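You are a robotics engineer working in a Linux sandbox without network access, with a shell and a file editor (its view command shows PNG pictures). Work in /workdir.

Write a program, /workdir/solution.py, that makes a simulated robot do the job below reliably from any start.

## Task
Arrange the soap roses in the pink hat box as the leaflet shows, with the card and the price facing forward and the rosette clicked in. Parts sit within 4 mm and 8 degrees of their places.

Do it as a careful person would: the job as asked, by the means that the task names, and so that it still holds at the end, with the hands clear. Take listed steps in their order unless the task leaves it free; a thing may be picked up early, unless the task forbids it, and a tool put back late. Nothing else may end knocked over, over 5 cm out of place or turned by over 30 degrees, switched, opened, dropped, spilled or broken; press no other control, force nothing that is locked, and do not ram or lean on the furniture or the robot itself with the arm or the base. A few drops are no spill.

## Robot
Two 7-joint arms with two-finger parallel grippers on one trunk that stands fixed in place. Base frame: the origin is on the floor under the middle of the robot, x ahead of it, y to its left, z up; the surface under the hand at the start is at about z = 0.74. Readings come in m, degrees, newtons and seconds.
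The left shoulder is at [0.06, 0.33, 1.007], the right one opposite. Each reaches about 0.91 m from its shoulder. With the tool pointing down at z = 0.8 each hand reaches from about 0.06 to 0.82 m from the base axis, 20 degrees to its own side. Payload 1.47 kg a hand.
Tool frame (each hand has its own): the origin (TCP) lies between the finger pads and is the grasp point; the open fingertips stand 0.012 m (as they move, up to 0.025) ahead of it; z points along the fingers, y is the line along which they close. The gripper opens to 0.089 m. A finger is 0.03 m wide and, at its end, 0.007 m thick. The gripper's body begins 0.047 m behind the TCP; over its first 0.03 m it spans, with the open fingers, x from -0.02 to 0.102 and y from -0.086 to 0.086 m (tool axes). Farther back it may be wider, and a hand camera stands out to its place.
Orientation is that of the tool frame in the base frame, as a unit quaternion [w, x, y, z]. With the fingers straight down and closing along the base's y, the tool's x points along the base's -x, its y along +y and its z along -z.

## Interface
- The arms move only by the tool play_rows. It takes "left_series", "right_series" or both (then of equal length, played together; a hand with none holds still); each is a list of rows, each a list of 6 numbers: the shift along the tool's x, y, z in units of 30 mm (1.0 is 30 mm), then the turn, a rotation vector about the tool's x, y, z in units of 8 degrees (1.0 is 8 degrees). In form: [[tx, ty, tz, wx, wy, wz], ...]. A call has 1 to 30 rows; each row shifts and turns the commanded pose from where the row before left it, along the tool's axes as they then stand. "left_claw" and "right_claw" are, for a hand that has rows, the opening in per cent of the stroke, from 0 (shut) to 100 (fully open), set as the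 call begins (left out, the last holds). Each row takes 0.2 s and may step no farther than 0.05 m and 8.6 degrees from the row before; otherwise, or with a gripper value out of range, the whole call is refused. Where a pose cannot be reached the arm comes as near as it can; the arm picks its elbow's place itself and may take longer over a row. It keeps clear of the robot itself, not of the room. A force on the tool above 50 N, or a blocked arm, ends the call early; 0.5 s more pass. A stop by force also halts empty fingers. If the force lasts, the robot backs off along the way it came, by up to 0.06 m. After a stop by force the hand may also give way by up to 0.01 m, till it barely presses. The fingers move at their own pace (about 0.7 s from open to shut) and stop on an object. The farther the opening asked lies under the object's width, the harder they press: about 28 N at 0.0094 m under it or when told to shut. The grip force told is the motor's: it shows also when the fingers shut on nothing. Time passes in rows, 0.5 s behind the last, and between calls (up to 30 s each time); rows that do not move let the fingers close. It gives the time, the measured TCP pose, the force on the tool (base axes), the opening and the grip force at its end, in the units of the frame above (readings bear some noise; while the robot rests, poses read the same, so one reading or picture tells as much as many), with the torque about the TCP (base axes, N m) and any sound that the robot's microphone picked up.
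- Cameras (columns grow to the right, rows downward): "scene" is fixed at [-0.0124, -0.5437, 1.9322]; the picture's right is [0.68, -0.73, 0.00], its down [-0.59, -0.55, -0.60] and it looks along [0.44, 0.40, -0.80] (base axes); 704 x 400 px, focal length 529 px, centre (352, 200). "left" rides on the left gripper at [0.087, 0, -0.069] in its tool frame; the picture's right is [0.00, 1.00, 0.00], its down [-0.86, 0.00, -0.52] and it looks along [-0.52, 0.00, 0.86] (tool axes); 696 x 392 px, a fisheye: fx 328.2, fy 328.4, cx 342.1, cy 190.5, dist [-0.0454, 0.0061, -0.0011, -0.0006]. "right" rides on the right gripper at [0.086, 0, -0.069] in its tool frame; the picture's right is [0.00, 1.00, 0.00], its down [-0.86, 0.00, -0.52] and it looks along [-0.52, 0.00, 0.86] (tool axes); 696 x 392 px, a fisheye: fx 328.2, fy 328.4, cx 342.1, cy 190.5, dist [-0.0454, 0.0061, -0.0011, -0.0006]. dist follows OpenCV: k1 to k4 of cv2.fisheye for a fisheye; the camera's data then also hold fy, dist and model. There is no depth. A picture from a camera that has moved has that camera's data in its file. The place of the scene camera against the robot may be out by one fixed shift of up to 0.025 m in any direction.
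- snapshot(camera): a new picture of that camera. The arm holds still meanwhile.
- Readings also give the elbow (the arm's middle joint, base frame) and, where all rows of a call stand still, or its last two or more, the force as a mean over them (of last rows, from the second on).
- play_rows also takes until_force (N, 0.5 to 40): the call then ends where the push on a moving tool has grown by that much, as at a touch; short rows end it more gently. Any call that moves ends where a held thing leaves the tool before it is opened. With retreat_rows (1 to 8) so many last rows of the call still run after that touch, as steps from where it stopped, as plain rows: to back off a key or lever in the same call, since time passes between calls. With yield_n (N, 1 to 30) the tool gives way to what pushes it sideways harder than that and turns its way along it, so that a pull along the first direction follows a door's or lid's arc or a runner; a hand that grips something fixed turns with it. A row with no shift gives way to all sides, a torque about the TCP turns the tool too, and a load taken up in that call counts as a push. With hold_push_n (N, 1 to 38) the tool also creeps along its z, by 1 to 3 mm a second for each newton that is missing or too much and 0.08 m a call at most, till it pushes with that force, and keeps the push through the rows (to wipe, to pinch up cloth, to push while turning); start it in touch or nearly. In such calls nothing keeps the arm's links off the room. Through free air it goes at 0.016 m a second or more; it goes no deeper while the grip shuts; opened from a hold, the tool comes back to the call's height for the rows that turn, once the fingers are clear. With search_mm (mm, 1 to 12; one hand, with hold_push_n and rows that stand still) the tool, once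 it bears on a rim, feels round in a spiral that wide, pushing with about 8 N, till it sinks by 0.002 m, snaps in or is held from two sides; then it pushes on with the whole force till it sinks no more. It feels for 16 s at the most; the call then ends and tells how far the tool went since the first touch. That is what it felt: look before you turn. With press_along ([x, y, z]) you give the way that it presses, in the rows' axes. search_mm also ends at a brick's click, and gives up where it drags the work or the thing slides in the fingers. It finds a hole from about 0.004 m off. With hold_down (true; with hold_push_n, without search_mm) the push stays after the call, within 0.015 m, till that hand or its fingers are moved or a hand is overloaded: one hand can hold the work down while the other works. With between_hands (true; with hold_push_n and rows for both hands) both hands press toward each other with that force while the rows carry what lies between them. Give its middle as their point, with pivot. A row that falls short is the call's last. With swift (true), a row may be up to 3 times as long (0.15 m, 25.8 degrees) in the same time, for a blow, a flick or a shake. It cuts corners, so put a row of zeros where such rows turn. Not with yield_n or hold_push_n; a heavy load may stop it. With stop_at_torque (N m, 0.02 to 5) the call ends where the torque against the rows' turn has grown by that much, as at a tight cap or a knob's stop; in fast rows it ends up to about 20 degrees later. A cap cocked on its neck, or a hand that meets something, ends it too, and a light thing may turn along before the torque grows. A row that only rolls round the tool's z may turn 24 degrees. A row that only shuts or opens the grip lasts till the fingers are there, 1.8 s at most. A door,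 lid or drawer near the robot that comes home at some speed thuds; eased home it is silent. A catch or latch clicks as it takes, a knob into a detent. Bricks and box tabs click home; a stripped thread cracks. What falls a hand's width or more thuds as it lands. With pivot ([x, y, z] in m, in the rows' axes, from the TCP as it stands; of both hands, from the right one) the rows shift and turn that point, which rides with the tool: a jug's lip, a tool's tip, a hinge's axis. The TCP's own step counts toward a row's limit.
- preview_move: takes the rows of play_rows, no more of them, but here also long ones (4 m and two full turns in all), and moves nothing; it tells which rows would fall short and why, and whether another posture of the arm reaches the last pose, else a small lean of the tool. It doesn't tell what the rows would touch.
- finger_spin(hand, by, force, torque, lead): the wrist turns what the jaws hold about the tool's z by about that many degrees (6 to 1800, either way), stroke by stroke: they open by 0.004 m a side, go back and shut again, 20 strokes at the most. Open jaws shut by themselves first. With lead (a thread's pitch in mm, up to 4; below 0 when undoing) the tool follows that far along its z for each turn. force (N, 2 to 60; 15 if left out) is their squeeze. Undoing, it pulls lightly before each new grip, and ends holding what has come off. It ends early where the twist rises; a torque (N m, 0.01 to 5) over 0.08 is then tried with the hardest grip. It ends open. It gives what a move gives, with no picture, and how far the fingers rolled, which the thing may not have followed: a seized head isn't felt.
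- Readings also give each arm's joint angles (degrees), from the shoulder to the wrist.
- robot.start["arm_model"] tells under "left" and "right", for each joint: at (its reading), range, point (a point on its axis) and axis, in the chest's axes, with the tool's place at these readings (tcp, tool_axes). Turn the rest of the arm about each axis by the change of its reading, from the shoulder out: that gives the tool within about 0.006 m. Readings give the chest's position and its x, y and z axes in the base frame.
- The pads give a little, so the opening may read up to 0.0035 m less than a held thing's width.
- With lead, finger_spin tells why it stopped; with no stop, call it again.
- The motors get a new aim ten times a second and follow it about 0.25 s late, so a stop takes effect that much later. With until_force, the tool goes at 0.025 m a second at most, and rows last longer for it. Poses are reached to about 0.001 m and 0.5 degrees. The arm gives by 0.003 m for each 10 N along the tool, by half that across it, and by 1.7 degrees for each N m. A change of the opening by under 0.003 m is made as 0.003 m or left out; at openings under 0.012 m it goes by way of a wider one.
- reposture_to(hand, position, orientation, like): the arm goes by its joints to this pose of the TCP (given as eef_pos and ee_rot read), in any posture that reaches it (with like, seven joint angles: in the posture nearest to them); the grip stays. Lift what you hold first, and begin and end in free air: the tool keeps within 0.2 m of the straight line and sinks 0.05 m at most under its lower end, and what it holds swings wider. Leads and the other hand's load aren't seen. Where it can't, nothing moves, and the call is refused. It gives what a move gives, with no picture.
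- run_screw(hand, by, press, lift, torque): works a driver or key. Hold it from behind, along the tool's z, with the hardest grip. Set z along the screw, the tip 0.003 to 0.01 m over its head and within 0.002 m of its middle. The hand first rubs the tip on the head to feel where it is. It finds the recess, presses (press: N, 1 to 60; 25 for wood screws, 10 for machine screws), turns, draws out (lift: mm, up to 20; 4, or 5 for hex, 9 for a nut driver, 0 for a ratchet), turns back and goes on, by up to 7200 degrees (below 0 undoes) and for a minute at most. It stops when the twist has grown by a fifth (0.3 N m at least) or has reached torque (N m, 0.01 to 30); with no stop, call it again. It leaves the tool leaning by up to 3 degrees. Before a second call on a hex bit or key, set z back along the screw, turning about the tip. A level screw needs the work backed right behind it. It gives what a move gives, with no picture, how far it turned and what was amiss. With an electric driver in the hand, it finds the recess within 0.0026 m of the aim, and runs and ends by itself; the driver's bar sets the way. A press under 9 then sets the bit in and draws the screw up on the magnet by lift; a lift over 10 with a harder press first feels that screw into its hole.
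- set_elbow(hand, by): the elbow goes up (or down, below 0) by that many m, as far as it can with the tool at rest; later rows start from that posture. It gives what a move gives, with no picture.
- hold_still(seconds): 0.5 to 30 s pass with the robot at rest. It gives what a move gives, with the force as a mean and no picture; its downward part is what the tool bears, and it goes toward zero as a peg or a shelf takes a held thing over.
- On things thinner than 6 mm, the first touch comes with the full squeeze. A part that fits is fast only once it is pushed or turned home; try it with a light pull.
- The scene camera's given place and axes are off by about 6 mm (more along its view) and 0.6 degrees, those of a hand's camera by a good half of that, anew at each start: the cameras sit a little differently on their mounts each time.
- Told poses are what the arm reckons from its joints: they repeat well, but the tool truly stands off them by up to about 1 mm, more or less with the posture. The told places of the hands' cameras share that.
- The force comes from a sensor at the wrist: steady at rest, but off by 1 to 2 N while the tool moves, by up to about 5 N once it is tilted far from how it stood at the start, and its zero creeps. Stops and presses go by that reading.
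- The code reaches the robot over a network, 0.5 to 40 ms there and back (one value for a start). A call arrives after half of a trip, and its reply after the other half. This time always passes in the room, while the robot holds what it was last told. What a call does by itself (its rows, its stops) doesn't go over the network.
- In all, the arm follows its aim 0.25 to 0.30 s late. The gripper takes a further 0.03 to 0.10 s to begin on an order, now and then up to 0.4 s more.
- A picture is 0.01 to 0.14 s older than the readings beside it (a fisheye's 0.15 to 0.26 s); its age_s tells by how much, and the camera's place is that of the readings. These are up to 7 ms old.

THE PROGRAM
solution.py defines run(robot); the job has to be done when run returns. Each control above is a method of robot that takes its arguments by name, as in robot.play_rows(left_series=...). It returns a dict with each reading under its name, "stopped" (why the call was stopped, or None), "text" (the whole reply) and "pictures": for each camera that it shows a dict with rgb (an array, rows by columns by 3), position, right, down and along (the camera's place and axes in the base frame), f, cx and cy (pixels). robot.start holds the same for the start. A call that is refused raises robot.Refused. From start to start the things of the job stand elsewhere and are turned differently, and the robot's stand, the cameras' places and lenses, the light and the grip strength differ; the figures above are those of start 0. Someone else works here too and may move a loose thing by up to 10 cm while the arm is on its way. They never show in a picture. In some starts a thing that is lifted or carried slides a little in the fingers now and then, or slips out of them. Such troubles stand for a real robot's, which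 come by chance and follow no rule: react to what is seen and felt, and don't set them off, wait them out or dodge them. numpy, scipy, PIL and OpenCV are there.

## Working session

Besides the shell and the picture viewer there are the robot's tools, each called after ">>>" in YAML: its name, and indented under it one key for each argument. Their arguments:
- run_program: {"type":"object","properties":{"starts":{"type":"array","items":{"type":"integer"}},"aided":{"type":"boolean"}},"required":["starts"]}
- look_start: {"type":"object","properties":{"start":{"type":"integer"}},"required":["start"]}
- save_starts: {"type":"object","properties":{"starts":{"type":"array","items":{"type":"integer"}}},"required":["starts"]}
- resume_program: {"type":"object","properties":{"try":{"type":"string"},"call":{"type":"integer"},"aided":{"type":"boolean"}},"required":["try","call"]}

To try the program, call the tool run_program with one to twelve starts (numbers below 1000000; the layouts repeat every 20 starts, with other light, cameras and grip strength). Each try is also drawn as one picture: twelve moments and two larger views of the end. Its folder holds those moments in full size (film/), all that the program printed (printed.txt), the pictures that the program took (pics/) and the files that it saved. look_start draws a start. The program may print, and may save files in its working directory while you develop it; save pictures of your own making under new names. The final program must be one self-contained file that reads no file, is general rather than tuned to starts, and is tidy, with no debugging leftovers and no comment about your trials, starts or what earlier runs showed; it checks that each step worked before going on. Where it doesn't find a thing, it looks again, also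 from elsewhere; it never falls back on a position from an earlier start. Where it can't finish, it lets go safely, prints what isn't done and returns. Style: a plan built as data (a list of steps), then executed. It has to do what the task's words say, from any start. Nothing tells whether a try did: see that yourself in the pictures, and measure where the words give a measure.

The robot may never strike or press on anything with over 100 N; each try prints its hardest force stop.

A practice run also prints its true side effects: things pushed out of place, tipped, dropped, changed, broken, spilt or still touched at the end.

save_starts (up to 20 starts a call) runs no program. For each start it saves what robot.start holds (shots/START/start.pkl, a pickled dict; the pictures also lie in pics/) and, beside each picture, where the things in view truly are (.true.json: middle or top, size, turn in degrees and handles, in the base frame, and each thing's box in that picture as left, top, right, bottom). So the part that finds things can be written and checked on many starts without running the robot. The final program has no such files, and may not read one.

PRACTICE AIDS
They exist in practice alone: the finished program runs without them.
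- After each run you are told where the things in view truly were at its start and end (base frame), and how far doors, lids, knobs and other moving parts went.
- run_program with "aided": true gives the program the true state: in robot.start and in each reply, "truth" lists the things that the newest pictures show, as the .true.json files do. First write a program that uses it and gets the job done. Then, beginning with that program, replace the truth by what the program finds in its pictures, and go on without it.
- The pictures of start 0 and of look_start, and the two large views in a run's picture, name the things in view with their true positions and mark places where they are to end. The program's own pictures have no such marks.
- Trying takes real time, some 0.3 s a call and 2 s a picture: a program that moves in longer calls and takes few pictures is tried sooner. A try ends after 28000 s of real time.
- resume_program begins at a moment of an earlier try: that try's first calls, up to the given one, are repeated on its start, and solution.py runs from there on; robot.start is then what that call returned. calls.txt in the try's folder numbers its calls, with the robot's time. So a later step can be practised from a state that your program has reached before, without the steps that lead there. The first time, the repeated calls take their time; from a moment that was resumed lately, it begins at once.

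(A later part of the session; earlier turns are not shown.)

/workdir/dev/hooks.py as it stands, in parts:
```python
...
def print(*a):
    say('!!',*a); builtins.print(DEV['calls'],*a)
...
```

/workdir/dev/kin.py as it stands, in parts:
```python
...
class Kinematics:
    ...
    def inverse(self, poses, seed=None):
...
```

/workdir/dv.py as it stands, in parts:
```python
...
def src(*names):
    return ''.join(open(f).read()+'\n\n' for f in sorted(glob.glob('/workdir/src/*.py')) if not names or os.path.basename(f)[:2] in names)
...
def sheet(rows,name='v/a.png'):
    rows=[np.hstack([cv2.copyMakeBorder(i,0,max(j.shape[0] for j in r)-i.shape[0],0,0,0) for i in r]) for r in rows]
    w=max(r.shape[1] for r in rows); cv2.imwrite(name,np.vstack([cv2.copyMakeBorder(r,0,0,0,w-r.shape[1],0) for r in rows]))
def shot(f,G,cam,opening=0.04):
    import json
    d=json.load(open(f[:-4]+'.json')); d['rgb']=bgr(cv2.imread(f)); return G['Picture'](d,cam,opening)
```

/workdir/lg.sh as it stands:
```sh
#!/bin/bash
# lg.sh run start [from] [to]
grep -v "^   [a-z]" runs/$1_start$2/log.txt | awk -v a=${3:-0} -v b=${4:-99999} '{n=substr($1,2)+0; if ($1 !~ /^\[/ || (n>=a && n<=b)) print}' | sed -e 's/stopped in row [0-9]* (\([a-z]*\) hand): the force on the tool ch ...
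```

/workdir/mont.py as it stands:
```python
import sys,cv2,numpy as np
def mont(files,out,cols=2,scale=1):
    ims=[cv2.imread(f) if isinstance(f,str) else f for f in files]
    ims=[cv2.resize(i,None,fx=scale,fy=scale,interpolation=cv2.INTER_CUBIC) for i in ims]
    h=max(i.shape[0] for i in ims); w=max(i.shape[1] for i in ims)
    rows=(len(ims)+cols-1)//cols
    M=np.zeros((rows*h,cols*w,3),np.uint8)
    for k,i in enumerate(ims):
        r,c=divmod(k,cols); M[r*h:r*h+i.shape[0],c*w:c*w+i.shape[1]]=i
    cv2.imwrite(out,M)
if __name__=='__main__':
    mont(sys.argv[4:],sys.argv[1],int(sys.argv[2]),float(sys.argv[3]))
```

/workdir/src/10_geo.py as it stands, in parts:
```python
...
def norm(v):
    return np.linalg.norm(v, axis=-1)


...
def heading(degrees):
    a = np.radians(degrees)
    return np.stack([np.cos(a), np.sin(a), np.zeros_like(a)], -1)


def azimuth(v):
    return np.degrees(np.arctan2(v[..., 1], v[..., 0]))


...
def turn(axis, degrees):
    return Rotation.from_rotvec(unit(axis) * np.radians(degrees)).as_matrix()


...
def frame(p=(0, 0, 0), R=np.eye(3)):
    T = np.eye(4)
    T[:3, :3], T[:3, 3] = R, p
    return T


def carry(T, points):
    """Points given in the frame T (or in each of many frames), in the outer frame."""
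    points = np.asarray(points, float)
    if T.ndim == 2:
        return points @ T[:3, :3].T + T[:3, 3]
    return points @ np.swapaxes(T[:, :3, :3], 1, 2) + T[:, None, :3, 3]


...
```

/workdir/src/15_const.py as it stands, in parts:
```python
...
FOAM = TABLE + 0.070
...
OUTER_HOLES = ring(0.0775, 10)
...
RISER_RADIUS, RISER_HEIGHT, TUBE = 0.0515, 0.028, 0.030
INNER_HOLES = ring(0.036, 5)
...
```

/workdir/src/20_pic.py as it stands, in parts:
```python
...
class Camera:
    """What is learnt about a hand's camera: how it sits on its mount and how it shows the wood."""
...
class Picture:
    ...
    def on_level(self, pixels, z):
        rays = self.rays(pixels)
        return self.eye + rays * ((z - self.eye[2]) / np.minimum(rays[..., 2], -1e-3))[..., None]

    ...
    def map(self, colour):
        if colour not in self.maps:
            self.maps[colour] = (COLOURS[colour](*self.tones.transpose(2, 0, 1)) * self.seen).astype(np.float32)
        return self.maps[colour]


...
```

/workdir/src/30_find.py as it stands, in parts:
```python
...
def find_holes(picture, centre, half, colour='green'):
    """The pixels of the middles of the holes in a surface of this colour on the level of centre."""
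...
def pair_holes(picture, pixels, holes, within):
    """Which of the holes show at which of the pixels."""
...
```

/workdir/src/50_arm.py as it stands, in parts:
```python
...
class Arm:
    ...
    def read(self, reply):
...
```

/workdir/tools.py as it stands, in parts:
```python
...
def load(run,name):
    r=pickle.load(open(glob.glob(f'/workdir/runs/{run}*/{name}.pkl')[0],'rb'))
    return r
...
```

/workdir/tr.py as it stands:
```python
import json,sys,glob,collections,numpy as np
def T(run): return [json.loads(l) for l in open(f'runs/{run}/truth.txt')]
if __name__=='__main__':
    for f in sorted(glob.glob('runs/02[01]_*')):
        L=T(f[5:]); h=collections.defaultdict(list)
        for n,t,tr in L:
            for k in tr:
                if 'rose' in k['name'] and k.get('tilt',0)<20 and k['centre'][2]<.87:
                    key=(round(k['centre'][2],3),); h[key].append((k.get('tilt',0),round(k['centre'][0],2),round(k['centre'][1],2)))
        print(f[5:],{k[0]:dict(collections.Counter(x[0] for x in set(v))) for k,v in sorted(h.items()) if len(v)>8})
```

```bash
cd /workdir
cat > t3.py <<'E'
from dv import *
exec(src())
import sys,json,re
from tr import T
run=sys.argv[1]; R=f'runs/{run}/'; TT=T(run)
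cams={}
log=open(R+'log.txt').read()
cal=[np.array(list(map(float,m.split()))) for m in re.findall(r'CAL [\d.]+ \[(.*?)\]',log)]
for f in sorted(glob.glob(R+'fit*.pkl')):
    for k in pickle.load(open(f,'rb'))['pics']:
        for h,c in zip(('right','left'),cal):
            if norm(k['offset'][:3,3]*1000-c)<.01 and h not in cams: cams[h]=Camera(); cams[h].offset=k['offset']; cams[h].wood=k['wood']
    if len(cams)==2: break
for h,c in cams.items(): print(h,c.offset[:3,3]*1000,np.degrees(Rotation.from_matrix(c.offset[:3,:3]).as_rotvec()))
fs=sorted(glob.glob(R+'pics/*.png'),key=lambda f:int(f.split('/')[-1].split('_')[0]))
fs=[f for f in fs if 'scene' not in f and not f.split('/')[-1].startswith('000')]
print(len(fs),len(TT))
for f,(n,t,tr) in zip(fs,TT):
    h=f.split('_')[-1][:-4]; p=shot(f,globals(),cams[h],0.04)
    b=[k for k in tr if 'box' in k['name']]
    if not b: continue
    b=b[0]; front=heading(b['yaw']-90); c=np.array(b['centre'])-0.007*front; c[2]=FOAM
    if norm(p.eye-c)>.36: continue
    pose=frame(c,turn(Z,b['yaw']-90)); holes=OUTER_HOLES
    r=[k for k in tr if 'riser' in k['name'] and k['centre'][2]>.83 and k['centre'][2]<.842]
    if r: holes=np.r_[holes,carry(inverse(pose)@frame(np.r_[r[0]['centre'][:2],.838],turn(Z,r[0]['yaw']-90)),np.r_[INNER_HOLES,[TUBE*Z]])]
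    px=np.r_[find_holes(p,c+0.014*Z,.11),find_holes(p,c+.058*Z,.02,'paper')]
    H=carry(pose,holes); k,px=pair_holes(p,px,H,0.008)
    if len(k)<2: continue
    e=np.array([p.on_level(q,z)-hh for q,z,hh in zip(px,H[k,2],H[k])])[:,:2]*1000
    m=lambda s: ('%d[%4.1f %4.1f]'%(s.sum(),*e[s].mean(0)) if s.any() else '-').ljust(14)
    print(n,h[0],'eye',((p.eye-c)*1000).round().astype(int),'up%4d'%azimuth(-p.pose[:3,1]),m(k<10),m((k>=10)&(k<15)),m(k==15))
E
python t3.py 023_start56 | cut -c1-110
```

```text
right [-0.9067  3.1933  5.8268] [-0.1352 -0.117  -0.0794]
left [ 4.6048  3.4159 -0.7257] [0.2656 0.6302 0.0246]
206 1009
4 l eye [107 115 282] up   0 4[ 1.0  1.8]   -              -             
5 l eye [-73 164 282] up   0 10[ 0.5  1.8]  -              -             
10 r eye [ 107 -143  275] up   0 4[ 1.4 -0.7]   -              -             
11 r eye [ -73 -191  275] up   0 10[-0.0 -1.5]  -              -             
13 r eye [-32 -47 210] up  -3 7[ 0.9 -1.2]   -              -             
14 r eye [-54 -95 186] up-122 8[ 1.1 -0.5]   -              -             
15 r eye [-57 112 186] up 106 9[ 1.1 -1.4]   -              -             
16 r eye [107 -55 185] up  57 8[-0.1 -0.7]   -              -             
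17 r eye [-26 -52 210] up 142 8[ 0.4 -0.8]   -              -             
18 l eye [  0   9 227] up -35 7[ 0.8  1.0]   -              -             
19 l eye [-105  -48  191] up-151 9[ 0.9  1.3]   -              -             
20 l eye [  8 132 192] up  80 9[ 0.7  1.2]   -              -             
21 l eye [ 37 -54 216] up  26 10[ 0.7  1.2]  -              -             
22 l eye [-109  -51  190] up -81 9[ 1.0  1.2]   -              -             
26 r eye [ 53  62 185] up  49 6[ 0.9 -1.2]   -              -             
27 r eye [-29  46 216] up  49 9[ 0.6 -1.2]   -              -             
28 r eye [-30 -53 215] up  55 8[ 0.5 -0.6]   -              -             
32 l eye [107 114 282] up   0 4[ 1.0  1.4]   -              -             
33 l eye [-72 164 282] up   0 9[ 0.7  1.8]   -              -             
38 r eye [ 107 -141  274] up   0 4[ 1.3 -0.5]   -              -             
39 r eye [ -73 -190  275] up   0 8[ 0.1 -1.2]   -              -             
45 l eye [-194  -14  271] up -90 4[ 0.3 -0.4]   -              -             
46 r eye [-205 -142  100] up 145 2[ 2.7  1.5]   -              -             
48 l eye [-43  37 174] up  -1 3[ 0.2  1.4]   -              -             
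49 l eye [-154  135  183] up  69 7[-1.4  2.1]   -              -             
50 l eye [-196  -16  180] up  60 7[-0.5  2.3]   -              -             
51 l eye [-19  38 164] up  -1 5[-1.0  2.3]   -              -             
52 l eye [-155  137  184] up  69 6[-3.7  2.7]   -              -             
53 l eye [-197  -15  181] up  60 7[-2.8  2.9]   -              -             
57 l eye [-258  -45  166] up  -4 3[-1.7  2.6]   -              -             
58 r eye [-103   38  202] up  89 5[-3.2 -0.4]   -              -             
59 r eye [-195    4  209] up 101 5[-3.8 -0.1]   -              -             
60 r eye [-195 -103  206] up 113 4[-3.5  1.7]   -              -             
61 l eye [ 71 309 126] up -40 2[-4.1  2.1]   -              -             
64 l eye [114 -37 259] up -45 6[-2.3  2.9]   -              -             
65 r eye [  74 -144  175] up   3 6[-3.5  2.1]   -              -             
66 l eye [116 -32 258] up -46 6[-2.2  2.8]   -              -             
67 l eye [ 99 -17 237] up -45 5[-2.0  3.4]   -              -             
71 r eye [-85  44 173] up  79 5[-2.8  1.4]   -              -             
72 l eye [ 50 151 219] up 107 6[-2.6  3.5]   -              -             
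73 l eye [ 50 152 188] up 107 5[-1.7  4.6]   -              -             
77 l eye [ 62 108 181] up   0 5[-1.7  2.1]   -              -             
78 r eye [132 -63 241] up -14 2[-2.5  2.4]   -              -             
79 r eye [131 -67 212] up -14 2[-2.6  1.6]   -              -             
83 l eye [ 63   8 239] up -62 5[-2.9  3.5]   -              -             
84 l eye [ 63  12 209] up -61 4[-4.1  2.3]   -              -             
87 r eye [  19 -219  176] up  17 3[-0.4  0.6]   -              -             
88 l eye [ -83 -101  205] up-169 2[-3.5  3.4]   -              -             
89 l eye [ -87 -105  178] up-169 2[-4.8  2.9]   -              -             
93 r eye [-105  -51  174] up -13 4[-4.4  0.3]   5[-4.5 -1.3]   1[-3.5  0.4]  
94 l eye [ 40  38 242] up -31 5[-3.9  2.5]   4[-3.6  2.6]   1[-3.3  2.6]  
95 l eye [ 42  40 210] up -31 4[-3.1  3.9]   4[-2.9  3.6]   1[-2.6  3.5]  
99 l eye [ 47  63 183] up -32 4[-3.4  1.7]   5[-2.9  1.8]   1[-2.8  1.9]  
100 r eye [-112  -29  218] up 146 2[-2.4  1.2]   5[-2.5  0.7]   1[-2.3  0.7]  
101 r eye [-112  -36  190] up 146 1[-3.1  0.6]   4[-3.2 -0.3]   1[-2.7 -0.2]  
105 l eye [-71 200 179] up -31 3[-3.0  1.7]   4[-2.6  0.7]   -             
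106 r eye [-178   52  194] up-178 4[-3.5  0.9]   4[-2.9  0.3]   -             
107 r eye [-178   52  165] up-177 2[-3.3  0.3]   4[-2.7 -0.2]   -             
111 l eye [  6  87 180] up -32 2[-3.6  1.7]   3[-3.7  1.2]   1[-3.0  1.2]  
112 r eye [  3 -74 234] up -14 3[-4.7  1.3]   5[-4.0  0.4]   1[-3.7  0.5]  
113 r eye [  5 -74 204] up -14 2[-4.4  1.4]   5[-3.5  0.5]   1[-3.3  0.6]  
117 l eye [-249   -1  135] up  80 -              3[-0.5  2.3]   -             
118 r eye [-86  98 218] up  85 1[-3.9 -0.0]   5[-2.8 -0.4]   1[-2.8 -0.4]  
119 r eye [-89 102 184] up  86 -              4[-3.1 -0.3]   1[-3.1 -0.5]  
121 l eye [ 99 153 166] up -44 -              2[-2.2  4.3]   -             
122 r eye [ -49 -103  207] up  36 -              3[-3.5  2.0]   1[-2.7  1.4]  
123 l eye [ 76 -18 289] up -46 -              5[-3.0  2.6]   1[-2.9  2.8]  
124 l eye [ 80 -15 246] up -47 -              3[-2.3  2.7]   1[-2.0  3.4]  
129 r eye [  34 -132  232] up -94 -              4[-1.9 -1.5]   1[-2.8  1.7]  
130 r eye [  32 -139  192] up -94 -              3[-2.4  0.6]   1[-3.1  2.1]  
134 r eye [ -15 -112  209] up  17 -              4[-3.8  1.6]   1[-3.4  1.8]  
135 l eye [ 84  36 262] up  -5 1[-4.2  3.3]   3[-3.0  2.9]   1[-2.5  3.0]  
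136 l eye [ 85  47 216] up  -3 -              2[-4.1  3.8]   1[-3.4  3.9]  
140 r eye [  58 -160  210] up  40 -              3[-5.2  1.7]   -             
141 l eye [-102 -111  231] up-137 -              2[-2.3  4.4]   1[-3.3  4.3]  
145 r eye [-114   -4  276] up  82 -              1[-5.0  2.2]   1[-4.4  0.5]  
147 r eye [-52  85 267] up  83 -              2[-5.2  1.5]   1[-4.2  0.2]  
154 l eye [ 32 -69 263] up  -3 -              1[-3.0  2.5]   1[-4.3  3.3]  
155 l eye [ 33  69 265] up  -8 -              1[-3.9  2.1]   1[-4.0  3.0]  
190 l eye [ -58 -206  179] up -26 1[-1.3  2.9]   1[-3.3  2.5]   -             
205 l eye [ -57 -208  178] up -26 1[ 0.8  1.4]   1[-1.4  1.8]   -             
```

```bash
cd /workdir; sed -n '1,12p' runs/023_start56/calls.txt | cut -c1-150; cat runs/023_start56/pics/$(ls runs/023_start56/pics | sed -n 21p) | head -c 700; echo; python - <<'E'
from tr import T
L=T('023_start56')
for n,t,tr in L:
    if n in (640,660,682,683,684,685,686,687,689):
        print(n,t,[(k['centre'],k['yaw'],k['tilt']) for k in tr if 'riser' in k['name'] or 'box' in k['name'] or ('red' in k['name'] and abs(k['centre'][0]-.672)<.02 and k['centre'][1]<0.01)])
E
```

```text
1 1.5 s play_rows
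2 4.5 s reposture_to
3 8.6 s reposture_to
4 9.7 s hold_still
5 9.7 s snapshot
6 11.1 s reposture_to
7 12.2 s hold_still
8 12.2 s snapshot
9 14.5 s reposture_to
10 15.5 s hold_still
11 15.6 s snapshot
12 18.0 s reposture_to
{"position": [0.5809, -0.4597, 1.0903], "right": [0.0033, -1.0, 0.0011], "down": [-1.0, -0.0032, 0.0018], "along": [-0.0018, -0.0011, -1.0], "f": 328.2, "cx": 342.1, "cy": 190.5, "fy": 328.4, "dist": [-0.0454, 0.0061, -0.0011, -0.0006], "model": "fisheye", "age_s": 0.213}
640 1006.3 [([0.63, 0.014, 0.781], -91.0, 0), ([0.637, 0.014, 0.839], -91.0, 0)]
660 1038.2 [([0.63, 0.014, 0.781], -91.0, 0), ([0.638, 0.014, 0.839], -91.0, 0)]
682 1075.0 [([0.63, 0.014, 0.781], -91.0, 0), ([0.638, 0.014, 0.839], -91.0, 0), ([0.672, -0.008, 0.965], -166.0, 4)]
683 1078.9 [([0.63, 0.014, 0.781], -91.0, 0), ([0.638, 0.014, 0.839], -91.0, 0), ([0.669, -0.014, 0.888], -167.0, 4)]
684 1085.2 [([0.63, 0.014, 0.781], -91.0, 0), ([0.638, 0.014, 0.838], -91.0, 0), ([0.668, -0.02, 0.877], -170.0, 13)]
685 1086.2 [([0.63, 0.014, 0.781], -91.0, 0), ([0.638, 0.014, 0.839], -91.0, 0), ([0.669, -0.022, 0.878], -170.0, 13)]
686 1087.2 [([0.63, 0.014, 0.781], -91.0, 0), ([0.638, 0.014, 0.839], -90.0, 0), ([0.681, -0.018, 0.841], -172.0, 53)]
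687 1089.1 [([0.63, 0.014, 0.781], -91.0, 0), ([0.638, 0.014, 0.839], -90.0, 0), ([0.681, -0.018, 0.841], -172.0, 53)]
689 1090.1 [([0.63, 0.014, 0.781], -91.0, 0), ([0.638, 0.014, 0.839], -90.0, 0), ([0.681, -0.018, 0.841], -172.0, 53)]
```

```bash
cd /workdir; python - <<'E'
s=open('t3.py').read()
s=s.replace("for f,(n,t,tr) in zip(fs,TT):","times=[float(l.split()[1]) for l in open(R+'calls.txt') if 'snapshot' in l]\nfor f,tm in zip(fs,times):\n    n,t,tr=min(TT,key=lambda e:abs(e[1]-tm))")
s=s.replace("print(n,h[0],","print(n,f.split('/')[-1][:-4],")
open('t3.py','w').write(s)
E
python t3.py 023_start56 | cut -c1-110 | tail -42
```

```text
325 367_left eye [ 53 149 188] up 107 5[ 1.7  2.1]   5[ 1.5  1.1]   1[ 1.6  0.9]  
360 404_left eye [ 65 105 181] up   0 5[ 1.7 -0.6]   5[ 1.0  1.5]   1[ 1.8 -0.2]  
363 407_right eye [135 -66 241] up -14 2[-0.5 -1.5]   -              -             
369 413_right eye [134 -70 212] up -14 2[-0.7 -1.2]   2[-0.5 -0.8]   -             
387 432_right eye [-141  -24  191] up  48 -              3[ 2.4  1.0]   -             
393 438_left eye [ 66   5 239] up -62 5[ 0.6  1.1]   5[ 0.9  1.0]   1[ 1.0  1.0]  
399 445_left eye [ 67  10 209] up -61 4[ 0.2  1.1]   5[ 0.8  1.6]   1[ 0.9  1.7]  
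415 461_right eye [  23 -222  176] up  17 2[-1.4  0.3]   3[-0.9  0.7]   -             
418 465_left eye [ -79 -103  205] up-169 2[ 0.5  1.3]   4[ 0.7  1.3]   1[ 1.0  1.5]  
424 471_left eye [ -83 -107  178] up-169 2[ 0.2  1.6]   4[ 0.6  1.2]   1[ 1.1  1.3]  
456 505_right eye [-101  -53  174] up -13 4[-0.1 -0.8]   5[-0.5 -2.2]   1[ 0.5 -0.5]  
460 509_left eye [ 44  35 242] up -31 5[ 0.1  1.2]   4[ 0.5  1.7]   1[ 0.8  1.6]  
466 515_left eye [ 45  37 210] up -31 4[-0.1  0.9]   4[ 0.1  1.6]   1[ 0.4  1.5]  
494 544_left eye [ 50  60 183] up -32 4[-0.4 -1.3]   5[ 0.1 -0.2]   1[ 0.2 -0.1]  
497 547_right eye [-109  -32  218] up 146 2[ 0.6 -1.8]   5[ 0.5 -1.3]   1[ 0.7 -1.3]  
503 554_right eye [-108  -38  190] up 146 1[ 0.9 -1.4]   4[ 0.8 -2.3]   1[ 1.3 -2.2]  
530 582_left eye [-67 198 179] up -31 3[ 1.0 -0.3]   4[ 1.4 -1.3]   -             
533 585_right eye [-174   50  194] up-178 4[ 0.5 -1.1]   4[ 1.1 -1.7]   -             
539 591_right eye [-174   50  165] up-177 2[ 0.7 -1.7]   4[ 1.3 -2.2]   -             
571 624_left eye [ 10  85 180] up -32 2[ 0.4 -0.3]   3[ 0.3 -0.8]   1[ 1.0 -0.8]  
574 627_right eye [  7 -76 234] up -14 3[-0.7 -0.7]   5[-0.0 -1.6]   1[ 0.3 -1.5]  
580 634_right eye [  9 -76 204] up -14 2[-0.4 -0.6]   5[ 0.5 -1.5]   1[ 0.7 -1.4]  
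611 666_left eye [-245   -3  135] up  80 -              3[ 3.5  0.3]   -             
615 670_right eye [-82  96 218] up  85 1[ 0.1 -2.0]   5[ 1.2 -2.4]   1[ 1.2 -2.4]  
621 676_right eye [-85 100 184] up  86 -              4[ 0.9 -2.3]   1[ 0.9 -2.5]  
629 684_left eye [103 151 166] up -44 -              2[ 1.8  2.3]   -             
638 693_right eye [ -45 -105  207] up  36 -              3[ 0.5 -0.0]   1[ 1.3 -0.6]  
641 697_left eye [ 80 -20 289] up -46 -              5[ 1.0  0.6]   1[ 1.1  0.8]  
648 704_left eye [ 84 -17 246] up -47 -              3[ 0.7  0.7]   1[ 1.0  1.4]  
681 738_right eye [  38 -134  232] up -94 -              3[ 0.1 -0.9]   1[ 0.2 -0.3]  
688 745_right eye [  36 -141  192] up -94 -              3[ 0.6 -1.0]   1[-0.1  0.1]  
715 773_right eye [ -11 -114  209] up  17 -              4[-0.9 -0.3]   1[-0.4 -0.2]  
718 776_left eye [ 88  34 262] up  -5 1[-0.2  1.3]   3[-0.0  1.2]   1[ 0.5  1.0]  
725 783_left eye [ 89  45 216] up  -3 -              2[-0.1  0.8]   1[ 0.6  0.9]  
754 813_right eye [  62 -162  210] up  40 -              3[-1.2 -1.3]   -             
757 816_left eye [ -98 -113  231] up-137 -              2[ 1.7  1.4]   1[ 0.7  1.3]  
779 839_right eye [-110   -6  276] up  82 -              1[-1.1 -1.0]   1[-0.4 -1.5]  
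795 855_right eye [-48  83 267] up  83 -              2[-0.6 -1.3]   1[-0.2 -1.8]  
830 891_left eye [ 36 -71 263] up  -3 -              1[ 2.0  0.5]   1[ 0.7  1.3]  
833 894_left eye [ 37  67 265] up  -8 -              1[ 1.1  0.1]   1[ 1.0  1.0]  
957 1020_left eye [ -55 -207  179] up -26 1[ 1.7  1.9]   1[ 0.7  1.5]   -             
1006 1069_left eye [ -56 -208  178] up -26 1[ 1.8  1.4]   1[ 0.6  0.8]   -             
```

```bash
cd /workdir; for s in 52 54 56; do ./lg.sh 023 $s 60 215 | grep -v "] box\|stop:\|claw" | sed -n '/PLAN rosette/,/PLAN price/p' | cut -c1-170; done; python - <<'E'
import cv2,glob,numpy as np
from dv import *
f=sorted(glob.glob('runs/023_start53/fit_02[3-7]*.jpg')); print(f)
ims=[cv2.imread(x) for x in f]; ims=[cv2.resize(i,None,fx=620/i.shape[0],fy=620/i.shape[0]) for i in ims]
sheet([ims])
E
```

```text
[131 178s 172r] PLAN rosette [ 0.1048 -0.0397] (([ 0.5239, -0.3161, 0.7726]), 'lying', 'right', 'post', 0.026, (2.9))
[142 193s 185r] fit fit_0142_1.jpg satin at [ 0.5234 -0.316 0.7741] moved [-0.2 -0.3 -0. ] [-1.1 0.1 0.4] match [[0.86, 0.93, 0.94], [0.92, 0.94, 0.94]] true-est pink soa
[158 221s 213r] fit fit_0158_2.jpg satin at [ 0.4493 -0.0807 0.9389] moved [ 1.1 -0.7 1.2] [-1.1 1.2 -0.9] match [[0.5, 0.98], [0.88, 0.91]] true-est pink soap rose [-100
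[164 231s 223r] REFUSED reposture_to it found no way there; nothing moved {'hand': 'left', 'position': [0.475, 0.119, 0.913], 'orientation': [0.001, -0.001, 1.0, 0.003], 
[165 231s 224r] REFUSED reposture_to it found no way there; nothing moved {'hand': 'left', 'position': [0.475, 0.119, 0.973], 'orientation': [0.001, -0.001, 1.0, 0.003], 
[167 232s 225r] REFUSED reposture_to it found no way there; nothing moved {'hand': 'left', 'position': [0.475, 0.119, 0.913], 'orientation': [0.001, -0.001, 1.0, 0.003], 
[168 232s 226r] REFUSED reposture_to it found no way there; nothing moved {'hand': 'left', 'position': [0.475, 0.119, 0.913], 'orientation': [0.001, -0.001, 1.0, 0.003], 
[169 232s 226r] REFUSED reposture_to it found no way there; nothing moved {'hand': 'left', 'position': [0.475, 0.119, 0.973], 'orientation': [0.001, -0.001, 1.0, 0.003], 
[182 252s 246r] fit fit_0182_3.jpg satin at [0.4979 0.1193 0.895 ] moved [ 1.6 1.1 -2.6] [ 0.2 -2.4 -0.7] match [[0.73, 0.91], [0.83, 0.91]] true-est green foam riser [10
[184 260s 254r] slide left 5.0 to [0.4761 0.1181 0.8436] short 1.2 ang 0.2
[192 266s 260r] fit fit_0192_4.jpg satin at [0.4981 0.117 0.8235] moved [-0.9 -0.8 -1.8] [0. 0. 0.] match [[0.98, 0.96]] true-est green foam riser [105.9 -38. 15.5]
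[192 266s 260r] shows rosette 2 True [0.4972 0.1178 0.8217]
[199 279s 274r] slide left 8 to [0.4997 0.1182 0.8427] short 8.0 ang 0.4
[206 288s 282r] fit fit_0206_5.jpg satin at [0.4949 0.1175 0.8225] moved [-0.7 0.3 -0.7] [0. 0. 0.] match [[0.95, 0.96]] true-est green foam riser [107.1 -37.5 16.5]
[206 288s 282r] shows rosette 2 True [0.4943 0.1172 0.8218]
[206 288s 283r] PLAN price [0.1 0.0467] (([ 0.56 , -0.2325, 0.805 ]), 'up', 'right', 'faces', 0.016, (0.7))
[101 127s 131r] PLAN rosette [ 0.1048 -0.0397] (([ 0.4768, -0.3538, 0.7738]), 'lying', 'right', 'post', 0.026, (2.5))
[113 142s 143r] fit fit_0113_1.jpg satin at [ 0.4765 -0.3547 0.7743] moved [ 0. -0. -0.4] [-0.3 -0.8 0.3] match [[0.71, 0.76, 0.78], [0.92, 0.91, 0.92]] true-est pink soa
[125 159s 160r] fit fit_0125_2.jpg satin at [ 0.4495 -0.0771 0.939 ] moved [ 2.7 -0.4 -1.6] [0.4 3.4 0.9] match [[0.69, 0.89], [0.92, 0.92]] true-est red soap rose [ -28.
[142 185s 188r] fit fit_0142_3.jpg satin at [0.5282 0.0644 0.8916] moved [-2.2 1. 0.8] [-0.2 -0.5 -0.8] match [[0.8, 0.89], [0.87, 0.9]] true-est green foam riser [100.8 
[144 193s 197r] slide left 5.0 to [0.498 0.0646 0.8469] short 1.2 ang 0.2
[152 202s 204r] fit fit_0152_4.jpg satin at [0.5256 0.0644 0.8238] moved [-0.7 -1.2 -1.5] [0. 0. 0.] match [[0.96, 0.96]] true-est green foam riser [103.4 -46.4 15.2]
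[152 202s 204r] shows rosette 2 True [0.525 0.0656 0.8223]
[160 215s 219r] slide left 8 to [0.5269 0.0655 0.8437] short 7.6 ang 0.2
[167 223s 227r] fit fit_0167_5.jpg satin at [0.5226 0.0649 0.8228] moved [-0.5 -0. -0.7] [ 0. 0. -0.] match [[0.96, 0.97]] true-est pink hat box [ 96.4 -44.9 -41.8]
[167 223s 227r] shows rosette 2 True [0.5221 0.0649 0.8221]
[167 223s 228r] PLAN price [0.1 0.0467] (([ 0.555 , -0.2725, 0.805 ]), 'up', 'right', 'faces', 0.016, (0.7))
[100 136s 135r] PLAN rosette [ 0.1048 -0.0397] None
[100 136s 135r] !! rosette in its socket: no hand can bring it there
[139 177s 170r] TRACK True [0.6419 0.0123 0.8075] 178.7
[139 177s 176r] STOCK 
[139 177s 177r] PLAN rosette [ 0.1048 -0.0397] (([ 0.4924, -0.2584, 0.788 ]), 'lying', 'right', 'post', 0.026, (2.4))
[149 194s 190r] fit fit_0149_1.jpg satin at [ 0.4928 -0.2579 0.7885] moved [ 0.1 -0.1 0.1] [1.4 0.5 0.3] match [[0.77, 0.75, 0.74], [0.93, 0.94, 0.91]] true-est pink soap
[161 211s 208r] fit fit_0161_2.jpg satin at [ 0.4506 -0.076 0.9387] moved [ 3.6 0.6 -1.9] [ 0.1 2.1 -0.2] match [[0.46, 0.88], [0.9, 0.9]] true-est red soap rose [ -68.6 
[178 240s 240r] fit fit_0178_3.jpg satin at [0.5402 0.0543 0.8871] moved [-2.6 -0. 2.6] [-0.3 -2.5 1.4] match [[0.79, 0.89], [0.73, 0.88]] true-est green foam riser [100.
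[180 247s 249r] slide left 5.0 to [0.5106 0.054 0.8481] short 1.3 ang 0.2
[182 249s 250r] slide left None to [0.5106 0.054 0.9081] short 2.1 ang 0.3
[188 256s 256r] fit fit_0188_4.jpg satin at [0.5366 0.0541 0.8235] moved [-1. -2. -1.3] [0. 0. 0.] match [[0.95, 0.94]] true-est green foam riser [103.4 -41.1 15.5]
[188 256s 256r] shows rosette 2 True [0.5357 0.0562 0.8222]
[196 269s 269r] slide left 8 to [0.538 0.056 0.8432] short 9.4 ang 0.2
[197 272s 274r] slide left 15 to [0.538 0.056 0.8362] short 15.3 ang 0.2
[204 280s 281r] fit fit_0204_5.jpg satin at [0.5341 0.0561 0.8231] moved [-1. 0.2 -0.8] [0. 0. 0.] match [[0.95, 0.97]] true-est green foam riser [103.9 -43.1 15.9]
[204 280s 281r] shows rosette 2 True [0.5331 0.0559 0.8223]
[204 280s 282r] PLAN price [0.1 0.0467] (([ 0.5775, -0.3025, 0.805 ]), 'up', 'right', 'faces', 0.016, (0.7))
['runs/023_start53/fit_0231_3.jpg', 'runs/023_start53/fit_0248_4.jpg', 'runs/023_start53/fit_0274_5.jpg']
```

View /workdir/v/a.png

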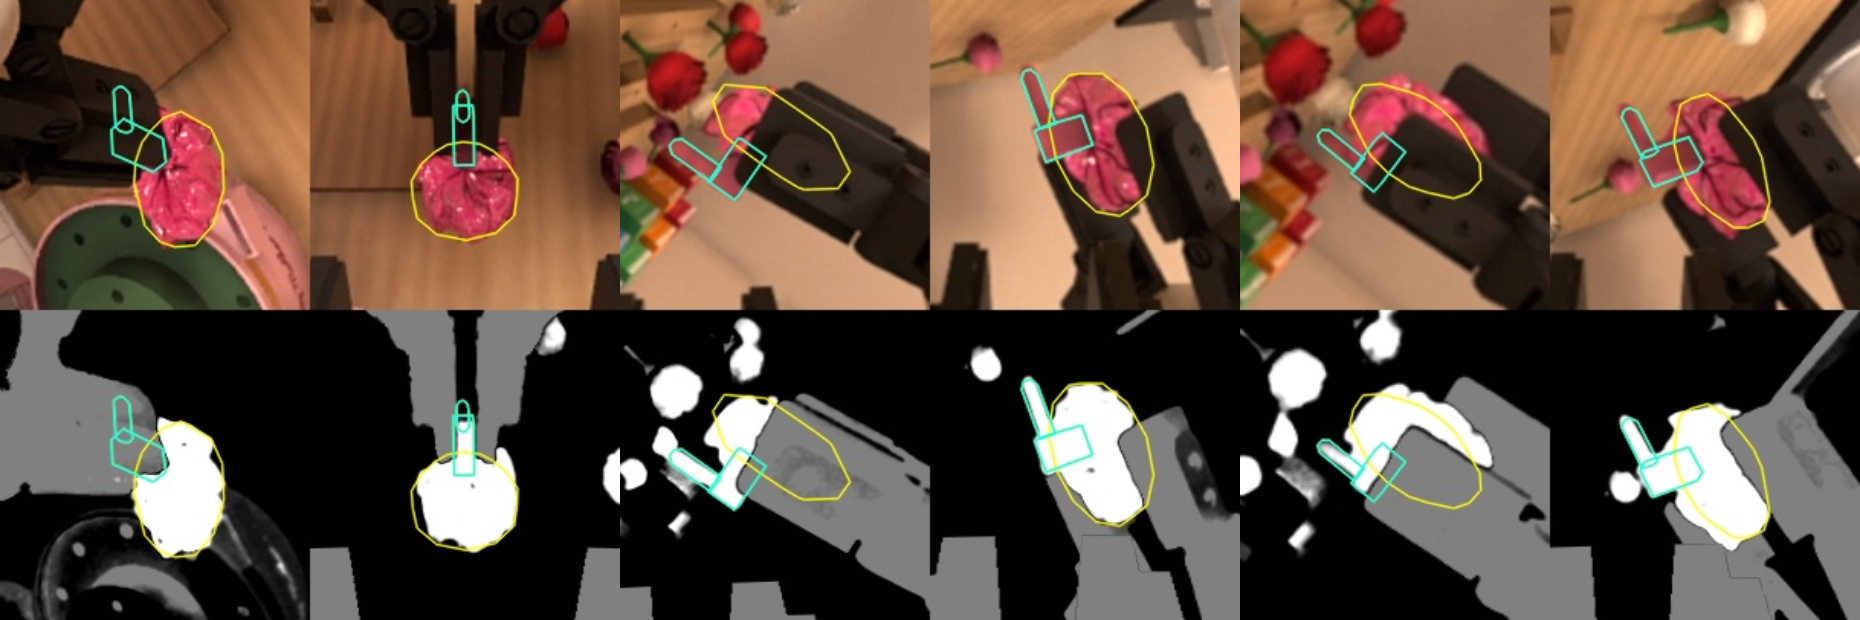

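```bash
cd /workdir; ./lg.sh 023 52 445 600 | grep -v "] box\|stop:" | cut -c1-210; echo; ./lg.sh 023 52 160 170 | grep REFUSED | head -2; grep -m2 "^\[16[45] " runs/023_start52/log.txt | cut -c100-420
```

```text
[446 682s 673r] slide right 5.0 to [0.5699 0.1602 0.8848] short 1.0 ang 0.3
[450 686s 676r] fit fit_0450_29.jpg pink at [0.5756 0.1574 0.8258] moved [ 0.2 0. -0.4] [ 0. -0. -0.] match [[0.95]] true-est pink soap rose [ 0.4 -0.4 1.2]
[450 686s 677r] PLAN rose pink [0.0247 0.076 ] (([ 0.7924, -0.2246, 0.759 ]), 'lying', 'right', 'stem', 0.016, (3.3))
[458 700s 687r] fit fit_0458_30.jpg pink at [ 0.794 -0.2227 0.7586] moved [-0.4 -0.4 2.5] [-0.5 -0.4 0. ] match [[0.73, 0.65], [0.9, 0.94]] true-est pink soap rose [ 1. -0.3 0.4]
[463 708s 692r] !! pink rose in outer hole 3: the fingers missed the pink rose
[503 749s 730r] TRACK True [0.6033 0.0826 0.8082] -177.5
[503 749s 735r] STOCK 
[503 749s 737r] PLAN rose cream [ 0.0647 -0.047 ] (([0.3819, 0.4418, 0.759 ]), 'lying', 'left', 'stem', 0.016, (2.6))
[511 766s 751r] fit fit_0511_31.jpg cream at [0.3822 0.4411 0.7601] moved [1.1 0.1 0.8] [ 0.1 -0.6 -0. ] match [[0.78, 0.92], [0.54, 0.43]] true-est cream soap rose [ 2.8 -1.1 -1.1]
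[514 772s 755r] claw left 0.0 0.0048
[519 781s 766r] fit fit_0519_32.jpg cream at [0.3894 0.0798 0.9394] moved [-0.9 -0. 0.3] [-0.1 0.7 0.1] match [[0.87]] true-est cream soap rose [ 0.6 0.2 -0.4]
[523 789s 774r] claw right 0.033 0.039
[533 805s 791r] fit fit_0533_33.jpg stem at [0.5375 0.1269 0.9232] moved [-0.7 -0.4 1.8] [ 0.5 -0.8 -0. ] match [[0.67]] true-est cream soap rose [-0.5 0.1 1.8]
[535 813s 800r] slide right 5.0 to [0.5266 0.1278 0.8832] short 0.9 ang 0.2
[537 816s 802r] slide right None to [0.5266 0.1278 0.9432] short 2.0 ang 0.2
[539 817s 804r] fit fit_0539_34.jpg cream at [0.5378 0.1249 0.8274] moved [-0.6 -1.8 -0.7] [-0. 0. 0.] match [[0.92]] true-est cream soap rose [ 1.2 -1.9 -0.4]
[539 817s 806r] PLAN rose cream [0.0647 0.047 ] (([0.6445, 0.507 , 0.759 ]), 'lying', 'left', 'stem', 0.016, (2.0))
[548 830s 815r] fit fit_0548_35.jpg cream at [0.6442 0.5073 0.7591] moved [0.1 0.2 0.4] [ 0.7 -0.6 0. ] match [[0.83, 0.85], [0.92, 0.9]] true-est cream soap rose [ 1.8 0.7 -0.1]
[551 835s 818r] claw left 0.0 0.0048
[556 843s 827r] fit fit_0556_36.jpg cream at [0.4492 0.0781 0.9397] moved [-1.1 -0.7 -1.4] [-0.3 1.2 -0. ] match [[0.92]] true-est cream soap rose [ 0.8 -0.1 0.3]
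[560 850s 833r] claw right 0.033 0.0397
[565 858s 842r] !! cream rose in outer hole 2: the left hand has no room to look
[572 871s 854r] TRACK True [0.6038 0.0826 0.8098] -177.7
[580 884s 866r] fit fit_0580_37.jpg stem at [0.5417 0.0327 0.9277] moved [ 0.5 0.7 -1. ] [-0.1 -0.3 -0. ] match [[0.69]] true-est cream soap rose [ 0.3 0.3 -0.7]
[582 892s 876r] slide right 5.0 to [0.5367 0.03 0.8839] short 0.8 ang 0.2
[584 894s 878r] slide right None to [0.5367 0.03 0.9439] short 2.1 ang 0.2
[586 895s 879r] fit fit_0586_38.jpg cream at [0.5422 0.034 0.8263] moved [-1.6 2.1 1.1] [ 0. 0. -0.] match [[0.89]] true-est cream soap rose [1.8 2. 0.7]
[586 895s 881r] PLAN rose pink [0.08 0. ] (([ 0.7709, -0.2684, 0.7532]), 'lying', 'right', 'stem', 0.016, (4.3))
[593 905s 888r] fit fit_0593_39.jpg pink at [ 0.7721 -0.267 0.752 ] moved [-0.7 0.4 2. ] [-1.9 -1.9 0. ] match [[0.77, 0.74], [0.84, 0.94]] true-est pink soap rose [0.9 0. 1. ]
[593 905s 889r] !! pink rose in outer hole 1: the right hand has no room to grip the pink rose

[164 231s 223r] REFUSED reposture_to it found no way there; nothing moved {'hand': 'left', 'position': [0.475, 0.119, 0.913], 'orientation': [0.001, -0.001, 1.0, 0.003], 'like': [27.118, 2.691, -0.0, 123.037, -0.416, 54.321, -152.539]} [23.9, 10.2, 3
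[165 231s 224r] REFUSED reposture_to it found no way there; nothing moved {'hand': 'left', 'position': [0.475, 0.119, 0.973], 'orientation': [0.001, -0.001, 1.0, 0.003], 'like': [27.125, -0.931, 0.006, 116.964, -0.376, 64.016, -152.603]} [23.9, 10.2,
n': [0.475, 0.119, 0.913], 'orientation': [0.001, -0.001, 1.0, 0.003], 'like': [27.118, 2.691, -0.0, 123.037, -0.416, 54.321, -152.539]} [23.9, 10.2, 3.7, 131.5, 98.6, 55.5, 41.4]
n': [0.475, 0.119, 0.973], 'orientation': [0.001, -0.001, 1.0, 0.003], 'like': [27.125, -0.931, 0.006, 116.964, -0.376, 64.016, -152.603]} [23.9, 10.2, 3.7, 131.5, 98.6, 55.5, 41.4]
```

```bash
cd /workdir; ./lg.sh 023 54 430 830 | grep -v "] box" | cut -c1-190; python - <<'E'
from tr import T
import numpy as np
L=T('023_start54'); last={}
for n,t,tr in L:
    for k in tr:
        if 'rose' in k['name']: continue
        if k['name'] in last and np.linalg.norm(np.array(k['centre'])-last[k['name']])>.004 and n>200: print(n,t,k['name'],last[k['name']],k['centre'],k['yaw'])
        last[k['name']]=k['centre']
E
```

```text
[437 612s 645r] fit fit_0437_23.jpg cream at [0.392 0.2194 0.7596] moved [ 0.6 -1.1 -0.4] [-0.6 -0.3 -0. ] match [[0.87, 0.91], [0.85, 0.74]] true-est cream soap rose [ 1. -2.4 -0.6]
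[440 618s 649r] claw right 0.0 0.0048
[445 624s 656r] fit fit_0445_24.jpg cream at [ 0.3895 -0.0785 0.9409] moved [-0.7 0.3 -1.5] [0.1 0.5 0. ] match [[0.97]] true-est cream soap rose [ 0.5 -1.5 -1.9]
[449 631s 662r] claw left 0.033 0.04
[463 655s 685r] fit fit_0463_25.jpg stem at [0.6543 0.0958 0.9274] moved [ 0. -0.1 -2. ] [-0. -0. -0.] match [[0.77]] true-est cream soap rose [-0.3 -0.8 -4.4]
[465 664s 694r] slide left 5.0 to [0.6572 0.095 0.8832] short 1.1 ang 0.4
[469 667s 697r] fit fit_0469_26.jpg cream at [0.6556 0.0964 0.8301] moved [ 0.2 0. -0.2] [-0. 0. 0.] match [[0.96]] true-est cream soap rose [-1.6 -0.4 -3.1]
[469 667s 700r] PLAN rose cream [-0.0247 0.076 ] (([0.2872, 0.2163, 0.759 ]), 'lying', 'right', 'stem', 0.016, (2.2))
[478 683s 713r] fit fit_0478_27.jpg cream at [0.2906 0.2135 0.7599] moved [0.9 0.3 4.4] [-2.4 -0.7 0. ] match [[0.9, 0.9], [0.82, 0.8]] true-est cream soap rose [ 1.4 -2.5 -0.9]
[481 688s 716r] claw right 0.0 0.0048
[486 696s 725r] fit fit_0486_28.jpg cream at [ 0.4503 -0.078 0.9405] moved [-0. -0.2 -0.8] [-0.1 -0.1 -0. ] match [[0.94]] true-est cream soap rose [-0.3 -2. -1.5]
[490 704s 732r] claw left 0.033 0.0395
[493 710s 738r] REFUSED reposture_to it found no way there; nothing moved {'hand': 'left', 'position': [0.646, -0.058, 0.977], 'orientation': [0.079, 0.022, 0.996, 0.027], 'like': [36.115, 4
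[494 710s 738r] REFUSED reposture_to it found no way there; nothing moved {'hand': 'left', 'position': [0.596, -0.025, 1.057], 'orientation': [0.079, 0.022, 0.996, 0.027], 'like': [36.295, 3
[496 711s 739r] REFUSED reposture_to it found no way there; nothing moved {'hand': 'left', 'position': [0.646, -0.058, 0.977], 'orientation': [0.079, 0.022, 0.996, 0.027], 'like': [36.115, 4
[500 722s 752r] swing off [ 60. 37. -67. 2. 5. 8. 68.]
[500 722s 752r] swing off [ 60. 37. -67. 2. 5. 8. 68.]
[502 722s 753r] !! cream rose in outer hole 4: the right arm found no free way
[512 738s 772r] TRACK True [0.6238 0.0839 0.8103] 171.7
[525 760s 795r] fit fit_0525_29.jpg stem at [0.5669 0.1403 0.9265] moved [-0.4 0.4 1.1] [0.4 0.4 0. ] match [[0.74]] true-est cream soap rose [ 1.1 -0.3 -0.5]
[527 769s 806r] slide left 5.0 to [0.563 0.1377 0.8865] short 1.5 ang 0.3
[531 772s 809r] fit fit_0531_30.jpg cream at [0.5664 0.1417 0.8282] moved [-0.5 0.4 -0.5] [0. 0. 0.] match [[0.99]] true-est cream soap rose [ 0.6 -1.7 -1.2]
[531 772s 810r] PLAN rose pink [ 0.0247 -0.076 ] (([0.698, 0.276, 0.789]), 'up', 'left', 'head', 0.056, (0.3))
[538 780s 816r] fit fit_0538_31.jpg pink at [0.6992 0.2878 0.7894] moved [ 1.2 -11.8 -0.4] [-0.3 -0.2 0. ] match [[0.92, 0.98]] true-est pink soap rose [-0.2 -2.8 -0.4]
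[541 785s 820r] claw left 0.033 0.0395
[550 797s 833r] fit fit_0550_32.jpg stem at [0.6071 0.1627 0.9277] moved [-2.3 2.3 0.2] [-1.8 -1.8 -0. ] match [[0.8]] true-est pink soap rose [ 0.9 -0.7 0.3]
[552 806s 843r] slide left 5.0 to [0.6104 0.1678 0.8855] short 1.6 ang 0.1
[556 809s 846r] fit fit_0556_33.jpg pink at [0.6089 0.1623 0.8282] moved [-0. -2.7 0.6] [0. 0. 0.] match [[0.94]] true-est pink soap rose [ 0.1 -3.3 -1.2]
[556 809s 849r] PLAN rose pink [0.0247 0.076 ] (([ 0.6826, -0.0819, 0.7532]), 'lying', 'right', 'stem', 0.016, (3.6))
[565 823s 858r] fit fit_0565_34.jpg pink at [ 0.6689 -0.0897 0.7261] moved [-22.7 -4.8 21.1] [0.9 3.1 0. ] match [[0.01, 0.01], [0.0, 0.0]] true-est cream soap rose [42.1 2.7 29.9]
[565 823s 858r] !! pink rose in outer hole 3: the pink rose is not where it was expected
[605 865s 897r] TRACK True [0.6237 0.0848 0.8086] 171.5
[605 865s 901r] STOCK 
[605 865s 903r] PLAN rose cream [0.0647 0.047 ] (([ 0.71 , -0.0878, 0.7532]), 'lying', 'right', 'stem', 0.016, (3.7))
[612 882s 916r] fit fit_0612_35.jpg cream at [ 0.7131 -0.0901 0.7593] moved [ 5. 1. -5.1] [ 4.5 0.1 -0. ] match [[0.67, 0.99], [0.97, 0.91]] true-est cream soap rose [-2.1 3.1 -3.3]
[614 886s 919r] stop: play_rows touch None [0.4, 0.0, 0.4] [0.0, 0.4, 0.3]
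[614 886s 919r] slide right 4 to [ 0.6997 -0.0751 0.7695] short 3.5 ang 0.2
[615 887s 920r] stop: play_rows touch None [0.3, 0.0, 0.4] [0.1, 0.2, 0.8]
[615 887s 920r] slide right 4 to [ 0.6997 -0.0751 0.7695] short 3.4 ang 0.1
[616 888s 921r] !! cream rose in outer hole 2: the fingers met something at the cream rose
[656 930s 959r] TRACK True [0.6238 0.0848 0.8087] 171.5
[656 930s 963r] STOCK 
[656 930s 965r] PLAN rose pink [0.08 0. ] (([0.6822, 0.4516, 0.759 ]), 'lying', 'left', 'stem', 0.016, (2.1))
[664 947s 980r] fit fit_0664_36.jpg pink at [0.6817 0.452 0.7602] moved [ 1.2 -0.5 0.3] [4.5 1.1 0. ] match [[0.84, 0.86], [0.88, 0.9]] true-est pink soap rose [ 0.3 1. -1.2]
[667 952s 984r] claw left 0.0 0.0048
[669 956s 987r] stop: reposture_to stopped (left hand): the held thing left the tool; the commanded pose is now the measured one None [-0.7, 4.7, -1.1] [-1.3, 1.5, 1.2]
[669 956s 987r] !! pink rose in outer hole 1: the pink rose slipped out of the fingers
[706 992s 1023r] TRACK True [0.6237 0.0848 0.8086] 171.5
[706 992s 1027r] STOCK 
[706 992s 1029r] PLAN rose cream [-0.08 0. ] (([ 0.71 , -0.0878, 0.7532]), 'lying', 'right', 'stem', 0.016, (4.1))
[713 1006s 1040r] fit fit_0713_37.jpg cream at [ 0.7108 -0.0874 0.7586] moved [ 5.2 0.9 -1.5] [ 3.8 -2.1 -0. ] match [[0.95, 0.96], [0.96, 0.99]] true-est cream soap rose [-0.8 0.4 -2.6]
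[715 1010s 1043r] stop: play_rows touch None [0.4, 0.1, 0.5] [0.2, 0.0, 0.7]
[715 1010s 1043r] slide right 4 to [ 0.6938 -0.0679 0.7727] short 26.2 ang 0.3
[716 1011s 1044r] stop: play_rows touch None [0.1, 0.0, 0.5] [-0.3, 0.1, 1.1]
[716 1011s 1044r] slide right 4 to [ 0.6938 -0.0679 0.7727] short 26.3 ang 0.3
[717 1012s 1045r] !! cream rose in outer hole 6: the fingers met something at the cream rose
[757 1055s 1084r] TRACK True [0.6239 0.0847 0.8086] 171.5
[757 1055s 1088r] STOCK 
[757 1055s 1090r] PLAN rose pink [-0.0647 0.047 ] (([0.5781, 0.3323, 0.767 ]), 'lying', 'left', 'stem', 0.016, (2.3))
[765 1072s 1104r] fit fit_0765_38.jpg pink at [0.5748 0.3351 0.7735] moved [6.5 3.6 2.4] [-12.5 -1.7 0. ] match [[0.08, 0.88], [0.88, 0.92]] true-est pink soap rose [ 1.2 -0.1 8.5]
[767 1077s 1107r] stop: play_rows touch None [-0.1, -0.1, 0.6] [0.0, 0.3, 0.3]
[767 1077s 1107r] slide left 4 to [0.5534 0.3337 0.7881] short 7.5 ang 0.0
[768 1078s 1108r] stop: play_rows touch None [-0.1, 0.0, 0.6] [-0.1, 0.3, 0.4]
[768 1078s 1108r] slide left 4 to [0.5534 0.3337 0.7881] short 7.5 ang 0.0
[769 1079s 1109r] !! pink rose in outer hole 5: the fingers met something at the pink rose
[807 1116s 1143r] TRACK True [0.6236 0.0847 0.8085] 171.6
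[807 1116s 1147r] STOCK 
[807 1116s 1149r] PLAN rose cream [-0.0247 0.076 ] (([ 0.71 , -0.0878, 0.7532]), 'lying', 'left', 'stem', 0.016, (4.0))
[816 1135s 1164r] fit fit_0816_39.jpg cream at [ 0.7106 -0.0867 0.7586] moved [ 5.3 1.1 -0.8] [ 5.4 -0.6 -0. ] match [[0.92, 0.95], [0.95, 0.98]] true-est cream soap rose [-0.6 -0.3 -2.6]
[818 1138s 1166r] stop: play_rows touch None [-0.3, 0.0, 0.8] [0.2, 0.0, 0.5]
[818 1138s 1166r] slide left 4 to [ 0.6937 -0.0684 0.7709] short 27.9 ang 0.3
[819 1139s 1167r] stop: play_rows touch None [0.0, 0.0, 1.3] [0.3, 0.2, 0.3]
[819 1139s 1167r] slide left 4 to [ 0.6937 -0.0684 0.7709] short 27.8 ang 0.3
[820 1140s 1168r] !! cream rose in outer hole 4: the fingers met something at the cream rose
500 721.5 pink hat box [0.619, 0.02, 0.781] [0.617, 0.084, 0.781] -98.0
500 721.5 green foam riser [0.627, 0.02, 0.839] [0.624, 0.084, 0.839] -98.0
547 793.2 greeting card pick [0.619, -0.272, 0.805] [0.576, -0.214, 0.805] -133.0
```

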